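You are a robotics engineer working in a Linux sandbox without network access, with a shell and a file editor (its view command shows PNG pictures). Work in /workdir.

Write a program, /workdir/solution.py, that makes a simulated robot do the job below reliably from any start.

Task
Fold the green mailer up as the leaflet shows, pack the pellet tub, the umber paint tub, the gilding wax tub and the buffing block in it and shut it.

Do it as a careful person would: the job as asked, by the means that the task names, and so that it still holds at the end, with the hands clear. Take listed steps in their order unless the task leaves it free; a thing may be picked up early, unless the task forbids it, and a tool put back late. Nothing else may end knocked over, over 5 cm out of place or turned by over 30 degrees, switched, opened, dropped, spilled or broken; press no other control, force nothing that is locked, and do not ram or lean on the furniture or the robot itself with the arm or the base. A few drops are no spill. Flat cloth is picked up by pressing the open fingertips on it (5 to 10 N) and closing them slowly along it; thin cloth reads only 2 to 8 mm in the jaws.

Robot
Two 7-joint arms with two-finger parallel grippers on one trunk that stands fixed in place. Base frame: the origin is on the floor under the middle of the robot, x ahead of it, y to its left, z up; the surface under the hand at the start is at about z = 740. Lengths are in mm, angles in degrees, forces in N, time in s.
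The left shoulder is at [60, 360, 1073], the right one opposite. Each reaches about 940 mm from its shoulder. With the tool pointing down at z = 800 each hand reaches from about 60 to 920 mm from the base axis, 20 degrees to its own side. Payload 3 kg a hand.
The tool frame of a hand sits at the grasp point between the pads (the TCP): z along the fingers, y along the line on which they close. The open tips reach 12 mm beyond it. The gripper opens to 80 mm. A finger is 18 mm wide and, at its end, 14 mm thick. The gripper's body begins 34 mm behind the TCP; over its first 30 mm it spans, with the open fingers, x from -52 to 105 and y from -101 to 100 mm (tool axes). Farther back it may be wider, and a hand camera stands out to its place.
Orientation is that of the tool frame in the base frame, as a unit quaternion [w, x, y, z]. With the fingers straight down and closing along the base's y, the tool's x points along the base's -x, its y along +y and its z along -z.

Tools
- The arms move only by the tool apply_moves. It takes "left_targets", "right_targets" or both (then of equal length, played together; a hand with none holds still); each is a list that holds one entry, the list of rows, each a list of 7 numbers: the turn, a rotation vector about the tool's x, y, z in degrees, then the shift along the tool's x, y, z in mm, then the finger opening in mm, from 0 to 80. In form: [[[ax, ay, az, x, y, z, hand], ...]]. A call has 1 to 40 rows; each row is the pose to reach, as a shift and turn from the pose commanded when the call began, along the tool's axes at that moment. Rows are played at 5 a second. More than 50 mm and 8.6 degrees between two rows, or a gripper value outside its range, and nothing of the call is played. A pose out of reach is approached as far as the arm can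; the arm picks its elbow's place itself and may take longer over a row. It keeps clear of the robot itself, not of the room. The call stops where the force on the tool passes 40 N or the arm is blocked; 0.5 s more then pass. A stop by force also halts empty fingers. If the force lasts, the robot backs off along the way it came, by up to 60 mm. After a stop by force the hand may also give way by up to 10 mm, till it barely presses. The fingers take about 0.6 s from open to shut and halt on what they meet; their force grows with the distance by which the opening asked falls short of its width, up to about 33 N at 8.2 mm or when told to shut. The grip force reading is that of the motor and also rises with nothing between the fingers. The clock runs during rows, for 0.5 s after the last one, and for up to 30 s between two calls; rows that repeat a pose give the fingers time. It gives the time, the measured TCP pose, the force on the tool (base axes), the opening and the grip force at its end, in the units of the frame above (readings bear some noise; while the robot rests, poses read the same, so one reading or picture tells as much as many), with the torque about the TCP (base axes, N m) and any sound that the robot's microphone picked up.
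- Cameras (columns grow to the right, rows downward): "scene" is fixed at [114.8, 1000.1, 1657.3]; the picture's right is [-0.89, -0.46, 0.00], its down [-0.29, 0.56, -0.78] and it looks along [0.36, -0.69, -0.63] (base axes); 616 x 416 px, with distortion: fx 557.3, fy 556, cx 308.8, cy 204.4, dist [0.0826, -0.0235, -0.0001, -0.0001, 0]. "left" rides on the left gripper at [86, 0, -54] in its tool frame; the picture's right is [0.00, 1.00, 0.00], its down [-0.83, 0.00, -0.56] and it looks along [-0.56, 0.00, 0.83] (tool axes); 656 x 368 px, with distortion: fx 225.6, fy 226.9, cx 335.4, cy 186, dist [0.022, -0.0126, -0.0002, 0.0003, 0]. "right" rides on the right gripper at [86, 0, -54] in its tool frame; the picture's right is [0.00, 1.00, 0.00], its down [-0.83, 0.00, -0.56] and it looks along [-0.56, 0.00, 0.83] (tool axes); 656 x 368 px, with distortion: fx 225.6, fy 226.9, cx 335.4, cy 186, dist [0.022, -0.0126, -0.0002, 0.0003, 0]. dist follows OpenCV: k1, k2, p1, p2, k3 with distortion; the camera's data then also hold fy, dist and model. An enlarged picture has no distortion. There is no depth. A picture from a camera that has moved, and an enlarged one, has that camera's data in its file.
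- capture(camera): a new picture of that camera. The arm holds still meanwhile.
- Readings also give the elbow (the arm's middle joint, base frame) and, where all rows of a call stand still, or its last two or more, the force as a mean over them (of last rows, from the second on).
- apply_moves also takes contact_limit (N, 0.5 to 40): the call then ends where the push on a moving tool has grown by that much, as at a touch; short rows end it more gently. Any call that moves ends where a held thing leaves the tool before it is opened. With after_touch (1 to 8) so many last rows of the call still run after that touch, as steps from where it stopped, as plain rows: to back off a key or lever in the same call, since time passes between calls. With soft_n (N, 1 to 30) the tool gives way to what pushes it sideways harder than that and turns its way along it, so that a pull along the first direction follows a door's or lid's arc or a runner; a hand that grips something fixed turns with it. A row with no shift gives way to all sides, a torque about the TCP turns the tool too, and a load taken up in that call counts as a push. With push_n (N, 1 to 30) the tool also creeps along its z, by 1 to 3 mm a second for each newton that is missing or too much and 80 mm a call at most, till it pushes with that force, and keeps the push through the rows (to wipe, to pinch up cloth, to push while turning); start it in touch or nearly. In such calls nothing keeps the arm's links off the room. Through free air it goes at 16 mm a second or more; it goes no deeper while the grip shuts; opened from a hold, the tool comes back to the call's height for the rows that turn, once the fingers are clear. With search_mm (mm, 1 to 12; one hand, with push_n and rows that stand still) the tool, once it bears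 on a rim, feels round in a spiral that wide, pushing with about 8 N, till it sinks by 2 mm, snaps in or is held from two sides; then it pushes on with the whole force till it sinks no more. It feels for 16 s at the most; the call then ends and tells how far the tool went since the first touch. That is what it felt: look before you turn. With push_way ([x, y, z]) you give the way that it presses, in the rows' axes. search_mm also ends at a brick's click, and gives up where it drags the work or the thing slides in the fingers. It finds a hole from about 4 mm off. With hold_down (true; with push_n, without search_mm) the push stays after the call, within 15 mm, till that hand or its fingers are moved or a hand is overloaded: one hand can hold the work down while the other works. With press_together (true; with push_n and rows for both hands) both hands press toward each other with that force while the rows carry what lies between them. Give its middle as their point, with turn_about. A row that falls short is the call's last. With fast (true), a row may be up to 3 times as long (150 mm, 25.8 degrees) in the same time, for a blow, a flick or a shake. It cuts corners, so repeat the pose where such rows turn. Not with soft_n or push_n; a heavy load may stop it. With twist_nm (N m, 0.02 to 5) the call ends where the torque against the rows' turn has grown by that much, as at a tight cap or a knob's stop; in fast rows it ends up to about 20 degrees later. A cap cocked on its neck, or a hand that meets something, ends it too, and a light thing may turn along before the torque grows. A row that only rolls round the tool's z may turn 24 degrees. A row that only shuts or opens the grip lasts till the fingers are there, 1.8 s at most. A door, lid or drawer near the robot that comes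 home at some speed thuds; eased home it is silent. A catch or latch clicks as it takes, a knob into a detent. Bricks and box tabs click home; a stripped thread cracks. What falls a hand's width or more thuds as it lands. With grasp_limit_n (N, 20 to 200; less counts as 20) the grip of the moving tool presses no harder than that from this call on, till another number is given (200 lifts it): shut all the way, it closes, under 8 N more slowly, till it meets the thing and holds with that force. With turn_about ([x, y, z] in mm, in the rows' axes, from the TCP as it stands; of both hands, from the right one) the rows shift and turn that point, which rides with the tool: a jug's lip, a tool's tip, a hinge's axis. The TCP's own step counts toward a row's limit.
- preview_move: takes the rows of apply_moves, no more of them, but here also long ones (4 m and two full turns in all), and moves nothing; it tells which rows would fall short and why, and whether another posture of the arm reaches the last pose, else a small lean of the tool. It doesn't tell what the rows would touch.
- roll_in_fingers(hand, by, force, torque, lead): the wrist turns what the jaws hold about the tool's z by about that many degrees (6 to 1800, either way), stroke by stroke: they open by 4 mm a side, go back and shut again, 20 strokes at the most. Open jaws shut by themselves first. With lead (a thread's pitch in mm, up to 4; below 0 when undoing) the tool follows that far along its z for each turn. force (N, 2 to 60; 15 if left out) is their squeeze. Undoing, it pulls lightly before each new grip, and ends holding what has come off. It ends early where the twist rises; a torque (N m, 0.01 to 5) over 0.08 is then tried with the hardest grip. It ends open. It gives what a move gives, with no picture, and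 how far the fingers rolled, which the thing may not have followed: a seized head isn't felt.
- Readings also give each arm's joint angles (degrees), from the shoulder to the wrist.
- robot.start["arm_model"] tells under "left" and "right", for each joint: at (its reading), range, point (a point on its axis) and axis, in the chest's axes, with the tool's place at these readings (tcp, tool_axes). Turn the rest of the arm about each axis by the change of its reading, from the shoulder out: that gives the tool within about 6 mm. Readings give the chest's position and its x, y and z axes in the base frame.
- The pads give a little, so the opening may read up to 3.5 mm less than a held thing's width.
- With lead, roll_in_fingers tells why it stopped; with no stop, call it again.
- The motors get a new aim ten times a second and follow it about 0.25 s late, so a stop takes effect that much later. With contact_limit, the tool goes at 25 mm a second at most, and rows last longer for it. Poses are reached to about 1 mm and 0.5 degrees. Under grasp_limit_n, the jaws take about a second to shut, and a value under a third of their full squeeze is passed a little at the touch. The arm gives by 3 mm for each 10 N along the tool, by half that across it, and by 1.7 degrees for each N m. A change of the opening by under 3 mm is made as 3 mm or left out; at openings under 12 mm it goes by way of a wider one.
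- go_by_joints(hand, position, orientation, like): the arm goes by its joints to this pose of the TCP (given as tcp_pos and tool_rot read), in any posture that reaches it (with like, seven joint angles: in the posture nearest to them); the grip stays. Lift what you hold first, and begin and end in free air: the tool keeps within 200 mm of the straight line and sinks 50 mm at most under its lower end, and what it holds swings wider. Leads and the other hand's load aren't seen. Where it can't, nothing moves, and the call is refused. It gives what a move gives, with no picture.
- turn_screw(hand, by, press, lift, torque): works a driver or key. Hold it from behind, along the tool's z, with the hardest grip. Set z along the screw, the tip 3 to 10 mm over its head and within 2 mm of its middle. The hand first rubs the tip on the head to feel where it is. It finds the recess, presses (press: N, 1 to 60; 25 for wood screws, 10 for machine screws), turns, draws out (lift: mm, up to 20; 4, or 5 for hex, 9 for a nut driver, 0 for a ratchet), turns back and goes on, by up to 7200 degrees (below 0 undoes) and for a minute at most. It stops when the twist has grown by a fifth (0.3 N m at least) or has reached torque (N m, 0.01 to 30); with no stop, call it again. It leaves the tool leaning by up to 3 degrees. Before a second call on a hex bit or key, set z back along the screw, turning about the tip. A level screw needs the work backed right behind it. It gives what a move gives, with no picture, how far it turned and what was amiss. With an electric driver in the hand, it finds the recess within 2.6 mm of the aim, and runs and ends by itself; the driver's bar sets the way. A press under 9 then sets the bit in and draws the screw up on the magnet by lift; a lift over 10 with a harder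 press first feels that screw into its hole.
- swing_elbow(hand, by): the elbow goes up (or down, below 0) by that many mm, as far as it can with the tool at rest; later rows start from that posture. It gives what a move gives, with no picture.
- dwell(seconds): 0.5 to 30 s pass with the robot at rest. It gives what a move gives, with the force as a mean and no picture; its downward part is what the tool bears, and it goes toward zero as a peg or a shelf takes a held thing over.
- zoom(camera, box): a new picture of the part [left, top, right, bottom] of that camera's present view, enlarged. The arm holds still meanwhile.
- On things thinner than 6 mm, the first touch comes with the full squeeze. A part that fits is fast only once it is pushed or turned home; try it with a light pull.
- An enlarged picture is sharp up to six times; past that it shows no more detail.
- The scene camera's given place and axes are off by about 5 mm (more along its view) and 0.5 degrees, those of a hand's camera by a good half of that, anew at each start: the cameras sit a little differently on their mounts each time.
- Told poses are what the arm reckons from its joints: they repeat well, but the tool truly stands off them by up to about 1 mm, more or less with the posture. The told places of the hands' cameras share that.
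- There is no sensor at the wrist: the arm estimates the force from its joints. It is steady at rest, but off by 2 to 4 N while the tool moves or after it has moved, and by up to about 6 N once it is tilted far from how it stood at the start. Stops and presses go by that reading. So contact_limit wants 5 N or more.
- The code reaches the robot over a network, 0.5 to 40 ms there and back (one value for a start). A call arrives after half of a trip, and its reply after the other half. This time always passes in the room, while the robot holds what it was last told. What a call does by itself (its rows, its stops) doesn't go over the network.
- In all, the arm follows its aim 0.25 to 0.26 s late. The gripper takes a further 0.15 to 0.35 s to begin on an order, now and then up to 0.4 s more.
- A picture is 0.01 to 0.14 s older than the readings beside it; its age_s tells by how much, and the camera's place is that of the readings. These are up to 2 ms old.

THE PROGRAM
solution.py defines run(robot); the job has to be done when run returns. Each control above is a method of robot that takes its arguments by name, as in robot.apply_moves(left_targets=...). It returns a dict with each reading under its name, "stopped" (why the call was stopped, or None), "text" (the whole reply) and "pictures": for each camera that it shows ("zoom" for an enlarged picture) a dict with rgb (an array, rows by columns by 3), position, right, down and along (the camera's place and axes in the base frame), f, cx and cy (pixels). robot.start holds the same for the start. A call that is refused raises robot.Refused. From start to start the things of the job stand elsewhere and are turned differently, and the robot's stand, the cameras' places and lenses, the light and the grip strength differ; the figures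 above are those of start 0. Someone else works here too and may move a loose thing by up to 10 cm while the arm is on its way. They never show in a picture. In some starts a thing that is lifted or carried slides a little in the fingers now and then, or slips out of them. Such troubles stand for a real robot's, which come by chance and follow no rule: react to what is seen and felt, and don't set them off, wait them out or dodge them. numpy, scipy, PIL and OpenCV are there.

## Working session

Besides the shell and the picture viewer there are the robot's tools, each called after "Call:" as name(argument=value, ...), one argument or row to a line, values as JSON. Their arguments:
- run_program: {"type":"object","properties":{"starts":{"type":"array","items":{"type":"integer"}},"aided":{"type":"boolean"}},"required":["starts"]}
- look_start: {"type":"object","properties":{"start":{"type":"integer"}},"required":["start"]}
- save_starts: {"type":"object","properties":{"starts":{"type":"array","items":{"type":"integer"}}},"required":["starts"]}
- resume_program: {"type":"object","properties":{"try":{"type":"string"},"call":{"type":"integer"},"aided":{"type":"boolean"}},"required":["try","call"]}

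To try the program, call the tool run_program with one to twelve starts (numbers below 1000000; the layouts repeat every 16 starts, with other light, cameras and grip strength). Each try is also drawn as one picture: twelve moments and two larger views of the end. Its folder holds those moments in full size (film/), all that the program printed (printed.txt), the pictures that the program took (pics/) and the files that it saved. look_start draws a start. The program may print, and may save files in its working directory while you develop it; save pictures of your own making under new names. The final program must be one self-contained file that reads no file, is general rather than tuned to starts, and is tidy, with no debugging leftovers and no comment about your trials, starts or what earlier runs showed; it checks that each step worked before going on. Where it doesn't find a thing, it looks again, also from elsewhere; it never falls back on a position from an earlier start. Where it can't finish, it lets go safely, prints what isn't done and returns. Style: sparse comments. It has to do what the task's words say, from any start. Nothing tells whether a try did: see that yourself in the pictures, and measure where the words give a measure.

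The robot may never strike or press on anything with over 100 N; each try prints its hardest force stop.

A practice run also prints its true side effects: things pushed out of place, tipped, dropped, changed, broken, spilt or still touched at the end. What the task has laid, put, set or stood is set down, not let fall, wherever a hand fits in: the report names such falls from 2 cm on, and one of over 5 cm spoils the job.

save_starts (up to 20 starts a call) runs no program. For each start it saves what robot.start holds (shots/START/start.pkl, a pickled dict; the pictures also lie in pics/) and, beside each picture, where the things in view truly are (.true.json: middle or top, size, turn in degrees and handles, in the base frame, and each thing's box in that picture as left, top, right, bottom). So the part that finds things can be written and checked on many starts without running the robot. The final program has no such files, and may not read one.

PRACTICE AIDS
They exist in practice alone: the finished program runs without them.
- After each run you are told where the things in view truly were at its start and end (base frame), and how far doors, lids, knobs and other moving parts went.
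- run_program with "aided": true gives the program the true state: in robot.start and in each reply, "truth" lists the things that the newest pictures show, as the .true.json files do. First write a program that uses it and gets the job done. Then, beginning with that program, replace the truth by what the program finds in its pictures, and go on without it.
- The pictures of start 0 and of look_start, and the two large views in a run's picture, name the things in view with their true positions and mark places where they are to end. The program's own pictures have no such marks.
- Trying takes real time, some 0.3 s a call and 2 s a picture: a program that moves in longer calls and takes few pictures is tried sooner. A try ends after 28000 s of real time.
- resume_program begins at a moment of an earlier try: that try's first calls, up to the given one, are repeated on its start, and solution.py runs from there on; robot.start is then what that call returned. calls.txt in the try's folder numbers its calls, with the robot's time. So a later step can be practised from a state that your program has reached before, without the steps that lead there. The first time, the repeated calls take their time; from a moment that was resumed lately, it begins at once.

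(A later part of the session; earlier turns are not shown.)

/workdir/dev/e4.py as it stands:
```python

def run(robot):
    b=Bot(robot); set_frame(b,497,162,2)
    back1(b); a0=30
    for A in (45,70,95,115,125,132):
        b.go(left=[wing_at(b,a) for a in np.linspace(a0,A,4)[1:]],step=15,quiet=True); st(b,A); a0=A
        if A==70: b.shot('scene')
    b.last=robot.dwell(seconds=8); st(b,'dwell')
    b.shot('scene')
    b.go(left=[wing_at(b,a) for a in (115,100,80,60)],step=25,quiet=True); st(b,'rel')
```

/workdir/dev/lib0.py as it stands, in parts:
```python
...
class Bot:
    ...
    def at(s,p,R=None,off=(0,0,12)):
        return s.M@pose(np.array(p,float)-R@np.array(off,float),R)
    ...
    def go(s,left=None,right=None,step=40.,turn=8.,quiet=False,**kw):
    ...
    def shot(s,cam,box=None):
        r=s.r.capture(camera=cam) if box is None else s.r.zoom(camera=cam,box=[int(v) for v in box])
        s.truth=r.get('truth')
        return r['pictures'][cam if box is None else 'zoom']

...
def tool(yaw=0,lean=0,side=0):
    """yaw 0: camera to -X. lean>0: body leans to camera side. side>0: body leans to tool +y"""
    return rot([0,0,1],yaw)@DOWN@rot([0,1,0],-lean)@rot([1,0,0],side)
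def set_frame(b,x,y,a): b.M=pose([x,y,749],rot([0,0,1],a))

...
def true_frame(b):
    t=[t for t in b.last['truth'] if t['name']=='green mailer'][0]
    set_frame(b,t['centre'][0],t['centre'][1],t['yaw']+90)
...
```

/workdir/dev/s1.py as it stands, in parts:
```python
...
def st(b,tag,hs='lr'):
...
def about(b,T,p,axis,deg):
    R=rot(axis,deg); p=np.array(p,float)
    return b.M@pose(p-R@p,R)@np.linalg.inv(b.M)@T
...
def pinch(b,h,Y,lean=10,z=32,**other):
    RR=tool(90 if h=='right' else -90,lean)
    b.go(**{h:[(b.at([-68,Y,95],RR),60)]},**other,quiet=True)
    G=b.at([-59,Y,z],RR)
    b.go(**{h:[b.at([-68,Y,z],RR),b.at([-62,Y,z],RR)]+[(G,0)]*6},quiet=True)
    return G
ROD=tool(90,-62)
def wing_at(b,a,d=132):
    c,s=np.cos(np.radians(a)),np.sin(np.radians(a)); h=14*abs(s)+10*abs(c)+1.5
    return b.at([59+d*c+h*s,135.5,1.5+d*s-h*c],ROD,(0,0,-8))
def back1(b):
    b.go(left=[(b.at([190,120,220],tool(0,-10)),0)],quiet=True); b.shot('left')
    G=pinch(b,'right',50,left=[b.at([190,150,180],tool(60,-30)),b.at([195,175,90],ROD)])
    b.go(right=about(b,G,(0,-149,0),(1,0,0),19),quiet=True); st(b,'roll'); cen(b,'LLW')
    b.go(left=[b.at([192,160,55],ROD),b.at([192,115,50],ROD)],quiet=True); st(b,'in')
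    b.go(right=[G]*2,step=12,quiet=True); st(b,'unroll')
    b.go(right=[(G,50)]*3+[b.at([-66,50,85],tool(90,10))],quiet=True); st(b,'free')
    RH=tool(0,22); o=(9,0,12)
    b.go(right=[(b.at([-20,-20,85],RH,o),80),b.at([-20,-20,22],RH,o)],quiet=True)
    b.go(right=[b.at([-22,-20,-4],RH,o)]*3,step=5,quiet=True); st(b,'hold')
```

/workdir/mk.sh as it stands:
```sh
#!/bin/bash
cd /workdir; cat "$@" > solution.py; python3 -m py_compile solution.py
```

Call:
resume_program(
  try="runs/019_start9",
  call=13,
  aided=true,
)

```text
start 9: the program ran to its end; ended at 81 s after 20 calls; force stops 0; side effects: kit box is still touched; picture: runs/023_start9/film.png
truly, at the start (base frame, mm): green mailer middle [548.0, 164.0, 750.0], turned -89.0 degrees; pellet tub middle [699.0, 447.0, 764.0], turned -168.0 degrees; green mailer inside top [552.0, 164.0, 752.0], turned -89.0 degrees; umber paint tub middle [690.0, -82.0, 762.0], turned 137.0 degrees; gilding wax tub middle [480.0, -99.0, 760.0], turned 167.0 degrees; buffing block middle [696.0, -161.0, 760.0], turned -86.0 degrees; green mailer left outer wall middle [545.0, 291.0, 750.0], turned to 0.0 degrees (shut 90.0, open 0.0); green mailer left front ear middle [458.0, 283.0, 750.0], turned to -0.0 degrees (shut 90.0, open 0.0); green mailer left wall top middle [544.0, 324.0, 750.0], turned to -0.0 degrees (shut 90.0, open 0.0); green mailer left inner wall middle [543.0, 355.0, 750.0], turned to -0.0 degrees (shut 90.0, open 0.0); green mailer front wall middle [460.0, 162.0, 750.0], turned to 0.0 degrees (shut 90.0, open 0.0); green mailer left back ear middle [632.0, 287.0, 750.0], turned to 0.0 degrees (shut 90.0, open 0.0); green mailer right inner wall middle [552.0, -28.0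, 750.0], turned to -0.0 degrees (shut 90.0, open 0.0); green mailer back wall middle [636.0, 166.0, 750.0], turned to -0.0 degrees (shut 90.0, open 0.0); packing board middle [639.0, 166.0, 744.0], turned -89.0 degrees; green mailer right wall top middle [551.0, 4.0, 750.0], turned to -0.0 degrees (shut 90.0, open 0.0)
truly, at the end (base frame, mm): green mailer middle [493.0, 159.0, 750.0], turned -90.0 degrees; pellet tub middle [699.0, 447.0, 764.0], turned -168.0 degrees; umber paint tub middle [690.0, -82.0, 762.0], turned 137.0 degrees; buffing block middle [696.0, -161.0, 760.0], turned -86.0 degrees; green mailer front wall middle [427.0, 159.0, 778.0], turned to 74.8 degrees (shut 90.0, open 0.0); green mailer left lid wing middle [660.0, 265.0, 797.0], turned to 21.2 degrees (shut 90.0, open 0.0); green mailer back wall middle [580.0, 158.0, 760.0], turned to 20.0 degrees (shut 90.0, open 0.0); green mailer left back ear middle [579.0, 279.0, 760.0], turned to 0.0 degrees (shut 90.0, open 0.0); green mailer right outer wall middle [493.0, 31.0, 751.0], turned to 0.7 degrees (shut 90.0, open 0.0); green mailer right front ear middle [427.0, 38.0, 777.0], turned to -0.2 degrees (shut 90.0, open 0.0); green mailer right back ear middle [578.0, 37.0, 761.0], turned to 1.3 degrees (shut 90.0, open 0.0); green mailer right wall top middle [493.0, -1.0, 751.0], turned to 1.2 degrees (shut 90.0, open 0.0); green mailer left outer wall middle [494.0, 286.0, 751.0], turned to 0.6 degrees (shut 90.0, open 0.0); green mailer left front ear middle [428.0, 280.0, 777.0], turned to 0.0 degrees (shut 90.0, open 0.0); green mailer lid middle [661.0, 158.0, 789.0], turned to -0.7 degrees (shut 90.0, open 0.0); packing board middle [639.0, 166.0, 744.0], turned -89.0 degrees
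truly, parts that move: green mailer left outer wall turns from 90 (shut) to 0 (open) degrees: 0 at the start, 0 to 1.1 on the way, 0.6 at the end; green mailer left front ear turns from 90 (shut) to 0 (open) degrees: -0 at the start, -0 to -0 on the way, 0 at the end; green mailer left wall top turns from 90 (shut) to 0 (open) degrees: -0 at the start, -0 to -0 on the way, -0 at the end; green mailer left inner wall turns from 90 (shut) to 0 (open) degrees: -0 at the start, -0 to -0 on the way, -0 at the end; green mailer front wall turns from 90 (shut) to 0 (open) degrees: 0 at the start, 0 to 103.3 on the way, 74.8 at the end; green mailer left back ear turns from 90 (shut) to 0 (open) degrees: 0 at the start, 0 to 0 on the way, 0 at the end; green mailer right inner wall turns from 90 (shut) to 0 (open) degrees: -0 at the start, -0 to -0 on the way, -0 at the end; green mailer back wall turns from 90 (shut) to 0 (open) degrees: -0 at the start, -0.4 to 49.7 on the way, 20 at the end
# roll M[ 1 -9 50]y0t18 FW=89 ROW=2 l[195 174  91]F[ 0 -2  2] r[-59  28  95]F[-1  0  0] 9/36
    [('LLW', [176, 95, 83])]
# in M[ 1 -9 50]y0t18 FW=89 l[192 115  51]F[0 1 1] r[-59  28  95]F[0 2 1] 7/36
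# unroll M[-2 -2 16]y-2t14 BW=2 FW=103 LLW=4 LOW=1 l[192 115  50]F[0 1 0] r[-58  50  33]F[ 0 -1  1] 138/36
# free M[-3 -3 18]y-2t12 BW=2 FW=75 LLW=3 LOW=1 l[192 115  50]F[ 0 -1  1] r[-66  50  84]F[-1  1  0] 111/36
# hold M[-2 -4  1]y-3t0 BW=15 FW=75 LLW=27 LOW=1 L=7 RBE=1 ROW=1 RWT=1 l[192 114  50]F[ 0 -1 -1] r[-11 -20   7]F[ 3 -1 12] 244/35
# 45 M[-3 -3  1]y-2t0 BW=25 FW=75 LLW=34 LOW=1 L=10 RBE=1 ROW=1 RWT=1 l[165 117  72]F[ 3  0 -1] r[-13 -19   6]F[ 2 -2 12] 244/35
# 70 M[-3 -3  1]y-2t0 BW=50 FW=75 LLW=44 LOW=1 L=8 RBE=1 ROW=1 RWT=1 l[121 117 110]F[ 4  0 -1] r[-13 -19   6]F[ 2 -1 12] 244/35
# 95 M[-3 -3  1]y-2t0 BW=20 FW=75 LLW=21 LOW=1 RBE=1 ROW=1 RWT=1 l[ 64 117 126]F[ 3 -2  0] r[-13 -19   6]F[ 2 -2 12] 238/76
# 115 M[-3 -3  1]y-2t0 BW=20 FW=75 LOW=1 RBE=1 ROW=1 RWT=1 l[ 19 117 120]F[1 1 0] r[-13 -19   6]F[ 1 -2 13] 213/76
# 125 M[-3 -3  1]y-2t0 BW=20 FW=75 LOW=1 RBE=1 ROW=1 RWT=1 l[ -2 117 112]F[2 0 1] r[-13 -19   6]F[ 2 -2 12] 204/76
# 132 M[-3 -3  1]y-2t0 BW=20 FW=75 LOW=1 RBE=1 ROW=1 RWT=1 l[-16 118 103]F[2 0 0] r[-13 -19   6]F[ 2 -2 13] 200/76
# dwell M[-4 -3  1]y-2t0 BW=20 FW=75 LOW=1 RBE=1 ROW=1 RWT=1 l[-16 117 103]F[2 0 0] r[-13 -19   6]F[ 2 -2 13] 199/76
# rel M[-4 -3  1]y-2t0 BW=20 FW=75 LLW=21 LOW=1 L=-1 RBE=1 ROW=1 RWT=1 l[141 117  98]F[ 1 -1  1] r[-13 -19   6]F[ 1 -2 13] 244/35
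```

```bash
cd /workdir
python3 - <<'E'
s=open('dev/s1.py').read()
s=s.replace("return b.at([59+d*c+h*s,135.5,1.5+d*s-h*c],ROD,(0,0,-8))","return b.at([59+d*c+h*s,92,1.5+d*s-h*c],tool(90,-76),(0,0,10))")
s=s.replace("b.at([192,115,50],ROD)]","b.at([192,112,52],tool(90,-66))]")
s=s.replace("b.go(right=[G]*2,step=12,quiet=True); st(b,'unroll')","b.go(right=[about(b,G,(0,-149,0),(1,0,0),15),G,G],left=[b.at([192,97,54],tool(90,-70)),b.at([190,93,58],tool(90,-72))],step=12,quiet=True); st(b,'unroll')")
open('dev/s1.py','w').write(s)
s=open('dev/e4.py').read()
s=s.replace("a0=30","a0=34")
open('dev/e4.py','w').write(s)
E
./mk.sh dev/lib0.py dev/s1.py dev/e4.py
```

```text
(no output)
```

Call:
resume_program(
  try="runs/019_start9",
  call=13,
  aided=true,
)

```text
start 9: the program ran to its end; ended at 80 s after 20 calls; force stops 1, the hardest at 40 N; side effects: kit box is still touched; picture: runs/024_start9/film.png
truly, at the start (base frame, mm): green mailer middle [548.0, 164.0, 750.0], turned -89.0 degrees; pellet tub middle [699.0, 447.0, 764.0], turned -168.0 degrees; green mailer inside top [552.0, 164.0, 752.0], turned -89.0 degrees; umber paint tub middle [690.0, -82.0, 762.0], turned 137.0 degrees; gilding wax tub middle [480.0, -99.0, 760.0], turned 167.0 degrees; buffing block middle [696.0, -161.0, 760.0], turned -86.0 degrees; green mailer left outer wall middle [545.0, 291.0, 750.0], turned to 0.0 degrees (shut 90.0, open 0.0); green mailer left front ear middle [458.0, 283.0, 750.0], turned to -0.0 degrees (shut 90.0, open 0.0); green mailer left wall top middle [544.0, 324.0, 750.0], turned to -0.0 degrees (shut 90.0, open 0.0); green mailer left inner wall middle [543.0, 355.0, 750.0], turned to -0.0 degrees (shut 90.0, open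 0.0); green mailer front wall middle [460.0, 162.0, 750.0], turned to 0.0 degrees (shut 90.0, open 0.0); green mailer left back ear middle [632.0, 287.0, 750.0], turned to 0.0 degrees (shut 90.0, open 0.0); green mailer right inner wall middle [552.0, -28.0, 750.0], turned to -0.0 degrees (shut 90.0, open 0.0); green mailer back wall middle [636.0, 166.0, 750.0], turned to -0.0 degrees (shut 90.0, open 0.0); packing board middle [639.0, 166.0, 744.0], turned -89.0 degrees; green mailer right wall top middle [551.0, 4.0, 750.0], turned to -0.0 degrees (shut 90.0, open 0.0)
truly, at the end (base frame, mm): green mailer middle [471.0, 131.0, 750.0], turned -77.0 degrees; pellet tub middle [699.0, 447.0, 764.0], turned -168.0 degrees; umber paint tub middle [690.0, -82.0, 762.0], turned 137.0 degrees; buffing block middle [696.0, -161.0, 760.0], turned -86.0 degrees; green mailer left lid wing middle [579.0, 267.0, 837.0], turned to 9.5 degrees (shut 90.0, open 0.0); green mailer back wall middle [548.0, 149.0, 771.0], turned to 46.0 degrees (shut 90.0, open 0.0); green mailer front wall middle [406.0, 116.0, 778.0], turned to 75.1 degrees (shut 90.0, open 0.0); green mailer tuck flap middle [661.0, 175.0, 895.0], turned to -0.0 degrees (shut 90.0, open 0.0); green mailer lid middle [606.0, 162.0, 834.0], turned to 0.8 degrees (shut 90.0, open 0.0); green mailer left outer wall middle [441.0, 255.0, 750.0], turned to 0.0 degrees (shut 90.0, open 0.0); green mailer left back ear middle [519.0, 266.0, 770.0], turned to 0.0 degrees (shut 90.0, open 0.0); green mailer right outer wall middle [500.0, 7.0, 751.0], turned to 0.4 degrees (shut 90.0, open 0.0); green mailer left front ear middle [379.0, 233.0, 777.0], turned to -0.0 degrees (shut 90.0, open 0.0); green mailer right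 back ear middle [574.0, 31.0, 771.0], turned to 1.2 degrees (shut 90.0, open 0.0); packing board middle [639.0, 166.0, 744.0], turned -89.0 degrees; green mailer left wall top middle [434.0, 286.0, 750.0], turned to 0.0 degrees (shut 90.0, open 0.0)
truly, parts that move: green mailer left outer wall turns from 90 (shut) to 0 (open) degrees: 0 at the start, 0 to 0.4 on the way, 0 at the end; green mailer left front ear turns from 90 (shut) to 0 (open) degrees: -0 at the start, -0 to -0 on the way, -0 at the end; green mailer left wall top turns from 90 (shut) to 0 (open) degrees: -0 at the start, -0 to -0 on the way, 0 at the end; green mailer left inner wall turns from 90 (shut) to 0 (open) degrees: -0 at the start, -0 to -0 on the way, -0 at the end; green mailer front wall turns from 90 (shut) to 0 (open) degrees: 0 at the start, 0 to 106.7 on the way, 75.1 at the end; green mailer left back ear turns from 90 (shut) to 0 (open) degrees: 0 at the start, 0 to 0 on the way, 0 at the end; green mailer right inner wall turns from 90 (shut) to 0 (open) degrees: -0 at the start, -0 to -0 on the way, -0 at the end; green mailer back wall turns from 90 (shut) to 0 (open) degrees: -0 at the start, -0.4 to 92.5 on the way, 46 at the end
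# roll M[ 0 -9 50]y0t19 FW=90 ROW=2 l[195 175  91]F[ 1 -2  1] r[-60  28  96]F[ 0  1 -1] 9/36
    [('LLW', [175, 93, 84])]
# in M[ 0 -9 50]y0t19 FW=90 l[192 112  52]F[0 1 2] r[-60  28  95]F[-1  0  0] 9/36
# unroll M[-4 -4 20]y-3t18 BW=2 FW=107 LLW=5 l[190  94  58]F[1 1 0] r[-58  49  33]F[ 1 -3  2] 141/36
# free M[-6 -6 24]y-4t14 BW=2 FW=75 LLW=3 l[190  93  58]F[ 1 -1  1] r[-67  49  85]F[1 0 0] 116/36
# hold M[-4 -8  1]y-5t0 BW=22 FW=75 LLW=23 L=7 ROW=1 l[190  93  58]F[ 0  1 -1] r[-11 -20   6]F[ 3 -4 14] 245/35
  >> stopped in row 3 (right hand): the force on the tool passed its limit at 40 N (the readings are from after the stop); the commanded pose is now the measured one
# 45 M[-6 -8  4]y-5t2 BW=21 FW=75 LLW=22 L=8 ROW=1 l[183  93  65]F[1 1 0] r[-12 -20   8]F[-2  0  3] 243/35
# 70 M[ -5 -10   5]y-6t3 BW=58 FW=75 LLW=22 L=9 RBE=1 ROW=1 l[120  92 119]F[ 4  3 -1] r[-11 -21   9]F[-2 -3  8] 245/35
# 95 M[-6 -9  4]y-5t2 BW=87 FW=75 LLW=20 L=7 RBE=1 ROW=1 l[ 64  90 134]F[4 0 1] r[-12 -21   9]F[-4 -2  5] 206/76
# 115 M[-39 -19   2]y8t0 BW=86 FW=80 LLW=11 L=5 RBE=1 l[ 19  90 129]F[3 0 2] r[-12 -21   7]F[ 0 -1 -1] 180/76
# 125 M[-37 -21   2]y14t0 BW=91 FW=81 LLW=13 L=6 RBE=1 l[ -2  91 120]F[3 0 1] r[-12 -21   7]F[0 0 0] 172/76
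# 132 M[-34 -23   1]y21t0 BW=92 FW=83 LLW=15 L=6 RBE=1 l[-15  91 112]F[3 0 2] r[-12 -21   7]F[0 0 0] 167/76
# dwell M[-34 -24   1]y21t0 BW=92 FW=84 LLW=14 L=6 RBE=1 l[-16  91 112]F[3 0 1] r[-12 -21   7]F[0 0 0] 167/76
# rel M[-27 -30   1]y11t0 BW=46 FW=75 LLW=10 L=1 RBE=1 l[140  89 106]F[ 0 -1  2] r[-12 -20   7]F[0 0 0] 244/35
```

```bash
cd /workdir
python3 - <<'E'
s=open('dev/s1.py').read()
i=s.index('def wing_at')
s=s[:i]+'''def wing_at(b,a,d=138):
    c,s=np.cos(np.radians(a)),np.sin(np.radians(a)); h=14*abs(s)+10*abs(c)+1.5
    return b.at([59+d*c+h*s,91,1.5+d*s-h*c],tool(90,-76),(0,0,10))
def back1(b):
    b.go(left=[(b.at([190,120,220],tool(0,-10)),0)],quiet=True); b.shot('left')
    G=pinch(b,'right',50,left=[b.at([190,150,180],tool(60,-30)),b.at([200,175,90],ROD)])
    b.go(right=about(b,G,(0,-149,0),(1,0,0),20),quiet=True); st(b,'roll')
    b.go(left=[b.at([200,160,55],ROD),b.at([200,97,52],tool(90,-70))],quiet=True); st(b,'in')
    b.go(right=[about(b,G,(0,-149,0),(1,0,0),14),G,G],left=[b.at([200,97,52],tool(90,-70)),b.at([197,100,52],tool(90,-70))],step=12,quiet=True); st(b,'unroll')
    b.go(right=[(G,50)]*3+[b.at([-66,50,85],tool(90,10))],quiet=True); st(b,'free')
    RH=tool(0,0)
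    b.go(right=[(b.at([0,-15,85],RH),80),b.at([0,-15,25],RH)],quiet=True)
    b.go(right=[b.at([0,-15,-2],RH)]*3,step=5,quiet=True); st(b,'hold')
    true_frame(b)
    b.go(left=[wing_at(b,a) for a in (36,45,55,65,75,85,95)],step=15,quiet=True); st(b,95)
    b.go(left=[wing_at(b,a) for a in (80,60,45)],step=25,quiet=True); st(b,'rel')
def back2(b):
    RH=tool(0,24); o=(9,0,12)
    b.go(right=[b.at([0,-15,15],tool(0,0)),b.at([-24,-15,15],RH,o)],quiet=True)
    b.go(right=[b.at([-24,-15,-2],RH,o)]*3,step=5,quiet=True); st(b,'hold')
    a0=45
    for A in (100,115,125,132):
        b.go(left=[wing_at(b,a) for a in np.linspace(a0,A,5)[1:]],step=15,quiet=True); st(b,A); a0=A
    b.last=b.r.dwell(seconds=8); st(b,'dwell')
    b.shot('scene')
    b.go(left=[wing_at(b,a) for a in (115,100,80,60)],step=25,quiet=True); st(b,'rel')
'''
open('dev/s1.py','w').write(s)
E
cat > dev/e4.py <<'E'

def run(robot):
    b=Bot(robot); set_frame(b,497,162,2)
    back1(b); back2(b)
E
./mk.sh dev/lib0.py dev/s1.py dev/e4.py
```

```text
(no output)
```

Call:
resume_program(
  try="runs/019_start9",
  call=13,
  aided=true,
)

```text
start 9: the program ran to its end; ended at 88 s after 21 calls; force stops 0; side effects: kit box is still touched; picture: runs/025_start9/film.png
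truly, at the start (base frame, mm): green mailer middle [548.0, 164.0, 750.0], turned -89.0 degrees; pellet tub middle [699.0, 447.0, 764.0], turned -168.0 degrees; green mailer inside top [552.0, 164.0, 752.0], turned -89.0 degrees; umber paint tub middle [690.0, -82.0, 762.0], turned 137.0 degrees; gilding wax tub middle [480.0, -99.0, 760.0], turned 167.0 degrees; buffing block middle [696.0, -161.0, 760.0], turned -86.0 degrees; green mailer left outer wall middle [545.0, 291.0, 750.0], turned to 0.0 degrees (shut 90.0, open 0.0); green mailer left front ear middle [458.0, 283.0, 750.0], turned to -0.0 degrees (shut 90.0, open 0.0); green mailer left wall top middle [544.0, 324.0, 750.0], turned to -0.0 degrees (shut 90.0, open 0.0); green mailer left inner wall middle [543.0, 355.0, 750.0], turned to -0.0 degrees (shut 90.0, open 0.0); green mailer front wall middle [460.0, 162.0, 750.0], turned to 0.0 degrees (shut 90.0, open 0.0); green mailer left back ear middle [632.0, 287.0, 750.0], turned to 0.0 degrees (shut 90.0, open 0.0); green mailer right inner wall middle [552.0, -28.0, 750.0], turned to -0.0 degrees (shut 90.0, open 0.0); green mailer back wall middle [636.0, 166.0, 750.0], turned to -0.0 degrees (shut 90.0, open 0.0); packing board middle [639.0, 166.0, 744.0], turned -89.0 degrees; green mailer right wall top middle [551.0, 4.0, 750.0], turned to -0.0 degrees (shut 90.0, open 0.0)
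truly, at the end (base frame, mm): green mailer middle [495.0, 153.0, 750.0], turned -93.0 degrees; pellet tub middle [699.0, 447.0, 764.0], turned -168.0 degrees; umber paint tub middle [690.0, -82.0, 762.0], turned 137.0 degrees; buffing block middle [696.0, -161.0, 760.0], turned -86.0 degrees; green mailer front wall middle [428.0, 156.0, 778.0], turned to 74.7 degrees (shut 90.0, open 0.0); green mailer left lid wing middle [675.0, 248.0, 767.0], turned to 39.6 degrees (shut 90.0, open 0.0); green mailer back wall middle [583.0, 149.0, 752.0], turned to 2.1 degrees (shut 90.0, open 0.0); green mailer right outer wall middle [489.0, 26.0, 751.0], turned to 0.5 degrees (shut 90.0, open 0.0); green mailer right front ear middle [423.0, 35.0, 777.0], turned to -0.4 degrees (shut 90.0, open 0.0); green mailer left back ear middle [587.0, 270.0, 752.0], turned to 0.0 degrees (shut 90.0, open 0.0); green mailer left front ear middle [434.0, 277.0, 777.0], turned to 0.0 degrees (shut 90.0, open 0.0); green mailer left outer wall middle [501.0, 281.0, 751.0], turned to 0.4 degrees (shut 90.0, open 0.0); packing board middle [639.0, 166.0, 744.0], turned -89.0 degrees; green mailer right wall top middle [487.0, -6.0, 751.0], turned to 1.2 degrees (shut 90.0, open 0.0); green mailer right back ear middle [576.0, 28.0, 752.0], turned to 1.3 degrees (shut 90.0, open 0.0); green mailer lid middle [669.0, 145.0, 753.0], turned to -1.5 degrees (shut 90.0, open 0.0)
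truly, parts that move: green mailer left outer wall turns from 90 (shut) to 0 (open) degrees: 0 at the start, 0 to 0.7 on the way, 0.4 at the end; green mailer left front ear turns from 90 (shut) to 0 (open) degrees: -0 at the start, -0 to -0 on the way, 0 at the end; green mailer left wall top turns from 90 (shut) to 0 (open) degrees: -0 at the start, -0 to -0 on the way, -0 at the end; green mailer left inner wall turns from 90 (shut) to 0 (open) degrees: -0 at the start, -0 to -0 on the way, -0 at the end; green mailer front wall turns from 90 (shut) to 0 (open) degrees: 0 at the start, 0 to 105 on the way, 74.7 at the end; green mailer left back ear turns from 90 (shut) to 0 (open) degrees: 0 at the start, 0 to 0 on the way, 0 at the end; green mailer right inner wall turns from 90 (shut) to 0 (open) degrees: -0 at the start, -0 to -0 on the way, -0 at the end; green mailer back wall turns from 90 (shut) to 0 (open) degrees: -0 at the start, -0.4 to 16.9 on the way, 2.1 at the end
# roll M[ 0 -9 52]y0t19 FW=89 ROW=2 l[200 175  91]F[ 1 -1  2] r[-60  27  99]F[-2  0  0] 0/36
# in M[  0 -10  52]y0t19 FW=90 l[200  97  53]F[0 0 1] r[-59  26  99]F[-1  1  0] -5/36
# unroll M[-3 -2 18]y-2t16 BW=2 FW=105 LLW=5 LOW=1 l[197 100  53]F[2 1 1] r[-59  49  34]F[ 0 -2  4] 140/36
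# free M[-2 -5 20]y-2t13 BW=2 FW=75 LLW=3 LOW=1 L=1 l[197 100  52]F[1 0 0] r[-66  50  84]F[-1 -1 -1] 113/36
# hold M[-1 -7  2]y-3t0 BW=17 FW=75 LLW=24 LOW=1 L=8 RBE=1 ROW=1 l[197 100  52]F[-1  0 -1] r[  2 -15   4]F[ 2  0 10] 128/36
# 95 M[-1 -2  1]y-2t0 BW=2 FW=75 RBE=1 RWT=1 l[ 62  89 141]F[ 3 -2  1] r[ 3 -9  3]F[-1 -3 10] 128/36
# rel M[-1 -2  1]y-2t0 BW=2 FW=75 LLW=40 L=-2 RBE=1 l[169  88  86]F[0 0 1] r[ 3 -9  3]F[-2 -2 10] 127/36
# hold M[-1 -2  1]y-2t0 BW=2 FW=75 LLW=40 L=-2 l[170  89  86]F[ 0  1 -1] r[-16 -15   7]F[-2 -2 11] 237/35
# 100 M[-1 -2  1]y-2t0 BW=2 FW=75 RBE=1 RWT=1 l[ 52  89 140]F[ 2 -2  1] r[-16 -14   7]F[-2 -2 11] 195/76
# 115 M[-1 -2  1]y-2t0 BW=2 FW=75 RBE=1 RWT=1 l[ 18  88 134]F[ 2 -1  1] r[-16 -14   7]F[-2 -2 11] 175/76
# 125 M[-1 -2  1]y-2t0 BW=2 FW=75 RBE=1 RWT=1 l[ -5  89 125]F[ 3 -1  1] r[-16 -14   7]F[-2 -2 11] 167/76
# 132 M[-1 -2  1]y-2t0 BW=2 FW=75 RBE=1 RWT=1 l[-20  88 116]F[ 2 -1  0] r[-16 -14   7]F[-2 -2 11] 163/76
# dwell M[-1 -2  1]y-2t0 BW=2 FW=75 RBE=1 RWT=1 l[-19  88 116]F[ 2 -1  0] r[-16 -14   7]F[-2 -1 11] 162/76
# rel M[-1 -2  1]y-2t0 BW=2 FW=75 LLW=40 RBE=1 RWT=1 l[144  88 112]F[ 1 -2  0] r[-16 -14   7]F[-2 -1 11] 237/35
```

```bash
cd /workdir
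python3 - <<'E'
s=open('dev/s1.py').read()
i=s.index('ROD=')
s=s[:i]+'''HOOK=tool(0,0,58); HO=(9,40,-12)
def hook_at(b,a,d=186):
    c,s=np.cos(np.radians(a)),np.sin(np.radians(a))
    return b.at([59+d*c+1.5*s,82.5,1.5+d*s-1.5*c],HOOK,HO)
def back1(b):
    b.go(left=[(b.at([190,120,220],tool(0,-10)),80)],quiet=True); b.shot('left')
    G=pinch(b,'right',50,left=[b.at([250,170,70],HOOK,HO)])
    b.go(right=about(b,G,(0,-149,0),(1,0,0),18),quiet=True); st(b,'roll')
    b.go(left=[b.at([247,140,51],HOOK,HO),b.at([247,76,51],HOOK,HO)],quiet=True); st(b,'in')
    b.go(right=[about(b,G,(0,-149,0),(1,0,0),14),G,G],left=[b.at([247,76,51],HOOK,HO),b.at([241,83,51],HOOK,HO)],step=12,quiet=True); st(b,'unroll')
    b.go(right=[(G,50)]*3+[b.at([-66,50,85],tool(90,10))],quiet=True); st(b,'free')
    RH=tool(0,0)
    b.go(right=[(b.at([0,-15,85],RH),80),b.at([0,-15,25],RH)],quiet=True)
    b.go(right=[b.at([0,-15,-3],RH)]*3,left=[hook_at(b,15.5)],step=5,quiet=True); st(b,'hold')
    a0=15.5
    for A in (40,70,92):
        b.go(left=[hook_at(b,a) for a in np.linspace(a0,A,5)[1:]],step=15,quiet=True); st(b,A); a0=A
    b.shot('scene')
    b.go(left=[hook_at(b,a) for a in (80,60,42)],step=25,quiet=True); st(b,'rel')
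def back2(b):
    RH=tool(0,24); o=(9,0,12)
    b.go(right=[b.at([0,-15,15],tool(0,0)),b.at([-24,-40,15],RH,o)],quiet=True)
    b.go(right=[b.at([-24,-40,-2],RH,o)]*3,step=5,quiet=True); st(b,'hold')
    a0=42
    for A in (100,115,125,132):
        b.go(left=[hook_at(b,a) for a in np.linspace(a0,A,5)[1:]],step=15,quiet=True); st(b,A); a0=A
    b.last=b.r.dwell(seconds=8); st(b,'dwell')
    b.shot('scene')
    b.go(left=[hook_at(b,a) for a in (115,100,80,60)],step=25,quiet=True); st(b,'rel')
'''
open('dev/s1.py','w').write(s)
E
./mk.sh dev/lib0.py dev/s1.py dev/e4.py
```

```text
(no output)
```

Call:
resume_program(
  try="runs/019_start9",
  call=13,
  aided=true,
)

```text
start 9: the program ran to its end; ended at 94 s after 24 calls; force stops 1, the hardest at 40 N; side effects: kit box is still touched; picture: runs/026_start9/film.png
truly, at the start (base frame, mm): green mailer middle [548.0, 164.0, 750.0], turned -89.0 degrees; pellet tub middle [699.0, 447.0, 764.0], turned -168.0 degrees; green mailer inside top [552.0, 164.0, 752.0], turned -89.0 degrees; umber paint tub middle [690.0, -82.0, 762.0], turned 137.0 degrees; gilding wax tub middle [480.0, -99.0, 760.0], turned 167.0 degrees; buffing block middle [696.0, -161.0, 760.0], turned -86.0 degrees; green mailer left outer wall middle [545.0, 291.0, 750.0], turned to 0.0 degrees (shut 90.0, open 0.0); green mailer left front ear middle [458.0, 283.0, 750.0], turned to -0.0 degrees (shut 90.0, open 0.0); green mailer left wall top middle [544.0, 324.0, 750.0], turned to -0.0 degrees (shut 90.0, open 0.0); green mailer left inner wall middle [543.0, 355.0, 750.0], turned to -0.0 degrees (shut 90.0, open 0.0); green mailer front wall middle [460.0, 162.0, 750.0], turned to 0.0 degrees (shut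 90.0, open 0.0); green mailer left back ear middle [632.0, 287.0, 750.0], turned to 0.0 degrees (shut 90.0, open 0.0); green mailer right inner wall middle [552.0, -28.0, 750.0], turned to -0.0 degrees (shut 90.0, open 0.0); green mailer back wall middle [636.0, 166.0, 750.0], turned to -0.0 degrees (shut 90.0, open 0.0); packing board middle [639.0, 166.0, 744.0], turned -89.0 degrees; green mailer right wall top middle [551.0, 4.0, 750.0], turned to -0.0 degrees (shut 90.0, open 0.0)
truly, at the end (base frame, mm): green mailer middle [487.0, 160.0, 750.0], turned -79.0 degrees; pellet tub middle [699.0, 447.0, 764.0], turned -168.0 degrees; umber paint tub middle [690.0, -82.0, 762.0], turned 137.0 degrees; buffing block middle [696.0, -161.0, 760.0], turned -86.0 degrees; green mailer tuck flap middle [624.0, 187.0, 932.0], turned to -0.9 degrees (shut 90.0, open 0.0); green mailer front wall middle [420.0, 147.0, 778.0], turned to 71.6 degrees (shut 90.0, open 0.0); green mailer back wall middle [557.0, 174.0, 777.0], turned to 65.2 degrees (shut 90.0, open 0.0); green mailer right outer wall middle [512.0, 35.0, 751.0], turned to 0.2 degrees (shut 90.0, open 0.0); green mailer right front ear middle [443.0, 29.0, 777.0], turned to -1.0 degrees (shut 90.0, open 0.0); green mailer lid middle [591.0, 181.0, 856.0], turned to 1.6 degrees (shut 90.0, open 0.0); green mailer right back ear middle [579.0, 55.0, 776.0], turned to 1.3 degrees (shut 90.0, open 0.0); green mailer right wall top middle [518.0, 3.0, 751.0], turned to 1.1 degrees (shut 90.0, open 0.0); green mailer left lid wing middle [571.0, 287.0, 857.0], turned to 1.5 degrees (shut 90.0, open 0.0); green mailer right inner wall middle [524.0, -28.0, 752.0], turned to 1.2 degrees (shut 90.0, open 0.0); green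 mailer left front ear middle [398.0, 266.0, 777.0], turned to 0.0 degrees (shut 90.0, open 0.0); green mailer left outer wall middle [463.0, 286.0, 751.0], turned to 0.1 degrees (shut 90.0, open 0.0)
truly, parts that move: green mailer left outer wall turns from 90 (shut) to 0 (open) degrees: 0 at the start, 0 to 1.6 on the way, 0.1 at the end; green mailer left front ear turns from 90 (shut) to 0 (open) degrees: -0 at the start, -0 to -0 on the way, 0 at the end; green mailer left wall top turns from 90 (shut) to 0 (open) degrees: -0 at the start, -0 to -0 on the way, -0 at the end; green mailer left inner wall turns from 90 (shut) to 0 (open) degrees: -0 at the start, -0 to -0 on the way, -0 at the end; green mailer front wall turns from 90 (shut) to 0 (open) degrees: 0 at the start, 0 to 96.3 on the way, 71.6 at the end; green mailer left back ear turns from 90 (shut) to 0 (open) degrees: 0 at the start, 0 to 0 on the way, 0 at the end; green mailer right inner wall turns from 90 (shut) to 0 (open) degrees: -0 at the start, -0 to 1.3 on the way, 1.2 at the end; green mailer back wall turns from 90 (shut) to 0 (open) degrees: -0 at the start, -0.4 to 118.4 on the way, 65.2 at the end
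# roll M[ 0 -8 47]y0t17 FW=89 l[259 128  92]F[1 0 0] r[-59  29  92]F[2 0 0] 19/36
# in M[ 0 -8 47]y0t17 FW=89 l[257  35  74]F[ 1 -1 -1] r[-59  29  93]F[2 1 1] 19/36
# unroll M[0 0 8]y0t7 BW=3 FW=96 LOW=2 L=2 l[250  42  72]F[ 1 -2  1] r[-59  50  33]F[-2 -3  5] 141/36
# free M[0 0 9]y0t7 BW=2 FW=75 LOW=1 L=2 l[250  42  72]F[ 1 -2  1] r[-66  50  85]F[-2  1  1] 113/36
# hold M[-2 -1  1]y0t0 BW=10 FW=75 LOW=1 L=7 RBE=1 ROW=1 l[248  40  72]F[ 1 -1  1] r[  1 -15   3]F[-1 -2 13] 128/36
# 40 M[-2 -1  1]y0t0 BW=31 FW=75 LOW=1 L=12 RBE=1 ROW=1 l[212  40 141]F[ 4 -1  0] r[  1 -15   3]F[-1 -2 13] 128/36
# 70 M[-2 -1  1]y0t0 BW=61 FW=75 LOW=1 L=11 RBE=1 ROW=1 l[133  40 198]F[3 1 0] r[  1 -15   3]F[ 0 -1 12] 128/36
# 92 M[-2 -1  1]y0t0 BW=85 FW=75 LOW=1 L=10 RBE=1 ROW=1 l[ 64  40 209]F[ 4 -1  0] r[  1 -15   3]F[-1 -1 13] 95/76
# rel M[-2 -1  1]y0t0 BW=40 FW=75 LOW=1 L=1 RBE=1 ROW=1 l[207  40 147]F[0 0 0] r[  1 -15   3]F[-1 -2 13] 129/36
# hold M[-3 -1  1]y0t0 BW=40 FW=75 L=1 RBE=1 RIW=1 ROW=1 RWT=1 l[207  40 146]F[1 0 0] r[-17 -40   7]F[-3 -4 10] 252/35
# 100 M[-3 -1  1]y0t0 BW=96 FW=75 L=7 RBE=1 RLW=1 ROW=1 RWT=1 l[ 37  40 206]F[ 4 -2  0] r[-17 -39   7]F[-3 -3 10] 165/76
# 115 M[-3 -1  1]y0t0 BW=113 FW=75 L=7 RBE=1 RLW=1 ROW=1 RWT=1 l[ -9  40 192]F[ 4 -2  2] r[-17 -39   7]F[-2 -2  9] 123/76
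# 125 M[-7  1  1]y3t0 BW=115 FW=75 LLW=4 L=11 RBE=1 RLW=1 ROW=1 RWT=1 TF=-10 l[-32  41 182]F[17 -3 21] r[-19 -38   7]F[-11  -2   6] 108/76
  >> stopped in row 3 (right hand): the force on the tool passed its limit at 40 N (the readings are from after the stop); the commanded pose is now the measured one
# 132 M[-5  4  1]y7t0 BW=118 FW=73 LLW=1 L=8 RBE=1 RFE=-1 RLW=1 RWT=1 TF=-3 l[-34  41 182]F[ 3 -1  5] r[-19 -37   7]F[-1  0  0] 110/76
# dwell M[-5  4  1]y8t0 BW=118 FW=72 LLW=1 L=7 RBE=1 RFE=-1 RLW=1 RWT=1 TF=-4 l[-33  41 181]F[ 3 -2  6] r[-19 -37   7]F[-1  0  0] 108/76
# rel M[-10  -2   1]y9t0 BW=65 FW=72 LLW=2 L=2 RBE=1 RFE=-1 RIW=1 RWT=1 TF=-1 l[162  42 180]F[-1 -2  1] r[-19 -37   7]F[-2  0  0] 250/35
```

```bash
cd /workdir
python3 - <<'E'
s=open('dev/s1.py').read()
i=s.index('def back2')
s=s[:i]+'''def back2(b):
    RH=tool(90,0)
    b.go(right=[b.at([0,-15,80],tool(0,0)),b.at([-20,-120,90],tool(20,0)),(b.at([0,-197,80],RH),70),b.at([0,-197,12],RH)],quiet=True)
    b.go(right=[b.at([0,-197,-4],RH)]*3,step=5,quiet=True); st(b,'hold')
    a0=42
    for A in (70,100,120,130,138):
        b.go(left=[hook_at(b,a) for a in np.linspace(a0,A,5)[1:]],step=15,quiet=True); st(b,A); a0=A
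    b.last=b.r.dwell(seconds=10); st(b,'dwell')
    b.shot('scene')
    b.go(left=[hook_at(b,a) for a in (115,100,80,65)],step=25,quiet=True); st(b,'rel')
'''
open('dev/s1.py','w').write(s)
E
cat > dev/e4.py <<'E'

def run(robot):
    b=Bot(robot); set_frame(b,497,162,2)
    back2(b)
E
./mk.sh dev/lib0.py dev/s1.py dev/e4.py; sed -n '20,32p' runs/026_start9/calls.txt | tr '\n' ';'
```

```text
20 54.5 s apply_moves;21 57.1 s apply_moves;22 61.2 s apply_moves;23 63.4 s apply_moves;24 65.5 s apply_moves;25 67.6 s apply_moves;26 69.8 s apply_moves;27 69.8 s capture;28 72.1 s apply_moves;29 73.5 s apply_moves;30 75.2 s apply_moves;31 79.0 s apply_moves;32 80.3 s apply_moves;
```

Call:
resume_program(
  try="runs/026_start9",
  call=28,
  aided=true,
)

```text
start 9: the program ran to its end; ended at 100 s after 10 calls; force stops 0; side effects: kit box right inner is still touched; picture: runs/027_start9/film.png
truly, at the start (base frame, mm): green mailer middle [548.0, 164.0, 750.0], turned -89.0 degrees; pellet tub middle [699.0, 447.0, 764.0], turned -168.0 degrees; green mailer inside top [552.0, 164.0, 752.0], turned -89.0 degrees; umber paint tub middle [690.0, -82.0, 762.0], turned 137.0 degrees; gilding wax tub middle [480.0, -99.0, 760.0], turned 167.0 degrees; buffing block middle [696.0, -161.0, 760.0], turned -86.0 degrees; green mailer left outer wall middle [545.0, 291.0, 750.0], turned to 0.0 degrees (shut 90.0, open 0.0); green mailer left front ear middle [458.0, 283.0, 750.0], turned to -0.0 degrees (shut 90.0, open 0.0); green mailer left wall top middle [544.0, 324.0, 750.0], turned to -0.0 degrees (shut 90.0, open 0.0); green mailer left inner wall middle [543.0, 355.0, 750.0], turned to -0.0 degrees (shut 90.0, open 0.0); green mailer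 front wall middle [460.0, 162.0, 750.0], turned to 0.0 degrees (shut 90.0, open 0.0); green mailer left back ear middle [632.0, 287.0, 750.0], turned to 0.0 degrees (shut 90.0, open 0.0); green mailer right inner wall middle [552.0, -28.0, 750.0], turned to -0.0 degrees (shut 90.0, open 0.0); green mailer back wall middle [636.0, 166.0, 750.0], turned to -0.0 degrees (shut 90.0, open 0.0); packing board middle [639.0, 166.0, 744.0], turned -89.0 degrees; green mailer right wall top middle [551.0, 4.0, 750.0], turned to -0.0 degrees (shut 90.0, open 0.0)
truly, at the end (base frame, mm): green mailer middle [493.0, 161.0, 751.0], turned -88.0 degrees; pellet tub middle [699.0, 447.0, 764.0], turned -168.0 degrees; green mailer inside top [497.0, 161.0, 752.0], turned -88.0 degrees; gilding wax tub middle [480.0, -98.0, 760.0], turned 167.0 degrees; buffing block middle [696.0, -161.0, 760.0], turned -86.0 degrees; green mailer right inner wall middle [501.0, -30.0, 750.0], turned to 0.2 degrees (shut 90.0, open 0.0); green mailer right wall top middle [499.0, 2.0, 750.0], turned to -0.1 degrees (shut 90.0, open 0.0); green mailer right outer wall middle [498.0, 34.0, 751.0], turned to -0.2 degrees (shut 90.0, open 0.0); green mailer tuck flap middle [588.0, 165.0, 946.0], turned to 0.0 degrees (shut 90.0, open 0.0); green mailer right back ear middle [563.0, 43.0, 778.0], turned to -1.2 degrees (shut 90.0, open 0.0); green mailer right front ear middle [432.0, 38.0, 777.0], turned to -0.0 degrees (shut 90.0, open 0.0); green mailer lid middle [573.0, 165.0, 864.0], turned to 1.3 degrees (shut 90.0, open 0.0); green mailer left lid wing middle [569.0, 273.0, 865.0], turned to 1.3 degrees (shut 90.0, open 0.0); green mailer right lid wing middle [578.0, 56.0, 865.0], turned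 to 1.0 degrees (shut 90.0, open 0.0); green mailer back wall middle [558.0, 164.0, 779.0], turned to 78.7 degrees (shut 90.0, open 0.0); green mailer left back ear middle [553.0, 285.0, 778.0], turned to -1.2 degrees (shut 90.0, open 0.0)
truly, parts that move: green mailer left outer wall turns from 90 (shut) to 0 (open) degrees: 0 at the start, 0 to 1.6 on the way, 0.8 at the end; green mailer left front ear turns from 90 (shut) to 0 (open) degrees: -0 at the start, -0 to -0 on the way, 0 at the end; green mailer left wall top turns from 90 (shut) to 0 (open) degrees: -0 at the start, -0 to -0 on the way, -0 at the end; green mailer left inner wall turns from 90 (shut) to 0 (open) degrees: -0 at the start, -0 to -0 on the way, -0 at the end; green mailer front wall turns from 90 (shut) to 0 (open) degrees: 0 at the start, 0 to 96.3 on the way, 74.9 at the end; green mailer left back ear turns from 90 (shut) to 0 (open) degrees: 0 at the start, -1.2 to 0 on the way, -1.2 at the end; green mailer right inner wall turns from 90 (shut) to 0 (open) degrees: -0 at the start, -0 to 0.9 on the way, 0.2 at the end; green mailer back wall turns from 90 (shut) to 0 (open) degrees: -0 at the start, -0.4 to 95.3 on the way, 78.7 at the end
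SHORT right 7.3 0.2
# hold M[-4 -2  1]y0t0 L=1 RBE=1 RLW=1 l[207  40 147]F[1 0 0] r[   0 -197    3]F[-9 -8 32] 296/36
# 70 M[-4 -2  2]y0t0 BW=66 L=4 RBE=1 RLW=1 l[133  41 197]F[ 2 -1 -1] r[   0 -197    3]F[-8 -8 32] 296/36
# 100 M[-4 -1  2]y0t0 BW=95 L=7 RBE=1 RLW=1 l[ 37  42 206]F[ 4 -1  0] r[   0 -197    3]F[-7 -7 31] 190/66
# 120 M[-4 -1  2]y0t0 FW=75 L=7 RBE=1 RLW=1 l[-24  42 185]F[ 2 -2  1] r[   0 -197    3]F[-7 -6 31] 118/66
# 130 M[-4 -1  1]y0t0 FW=75 L=7 RLW=1 l[-50  42 166]F[ 3 -2  3] r[   0 -197    3]F[-6 -6 31] 90/66
# 138 M[-4 -1  1]y0t0 FW=75 L=11 RBE=-1 RLW=1 l[-69  42 148]F[ 3 -1  2] r[   0 -197    3]F[-7 -6 31] 70/66
# dwell M[-4 -1  1]y0t0 FW=75 L=10 RBE=-3 RLW=1 l[-69  42 148]F[3 0 3] r[   1 -196    3]F[-5 -5 30] 71/66
# rel M[-4 -1  2]y0t0 BW=79 LLW=1 L=1 RBE=-1 RLW=1 l[149  41 190]F[0 0 3] r[   1 -196    3]F[-6 -4 30] 295/36
```

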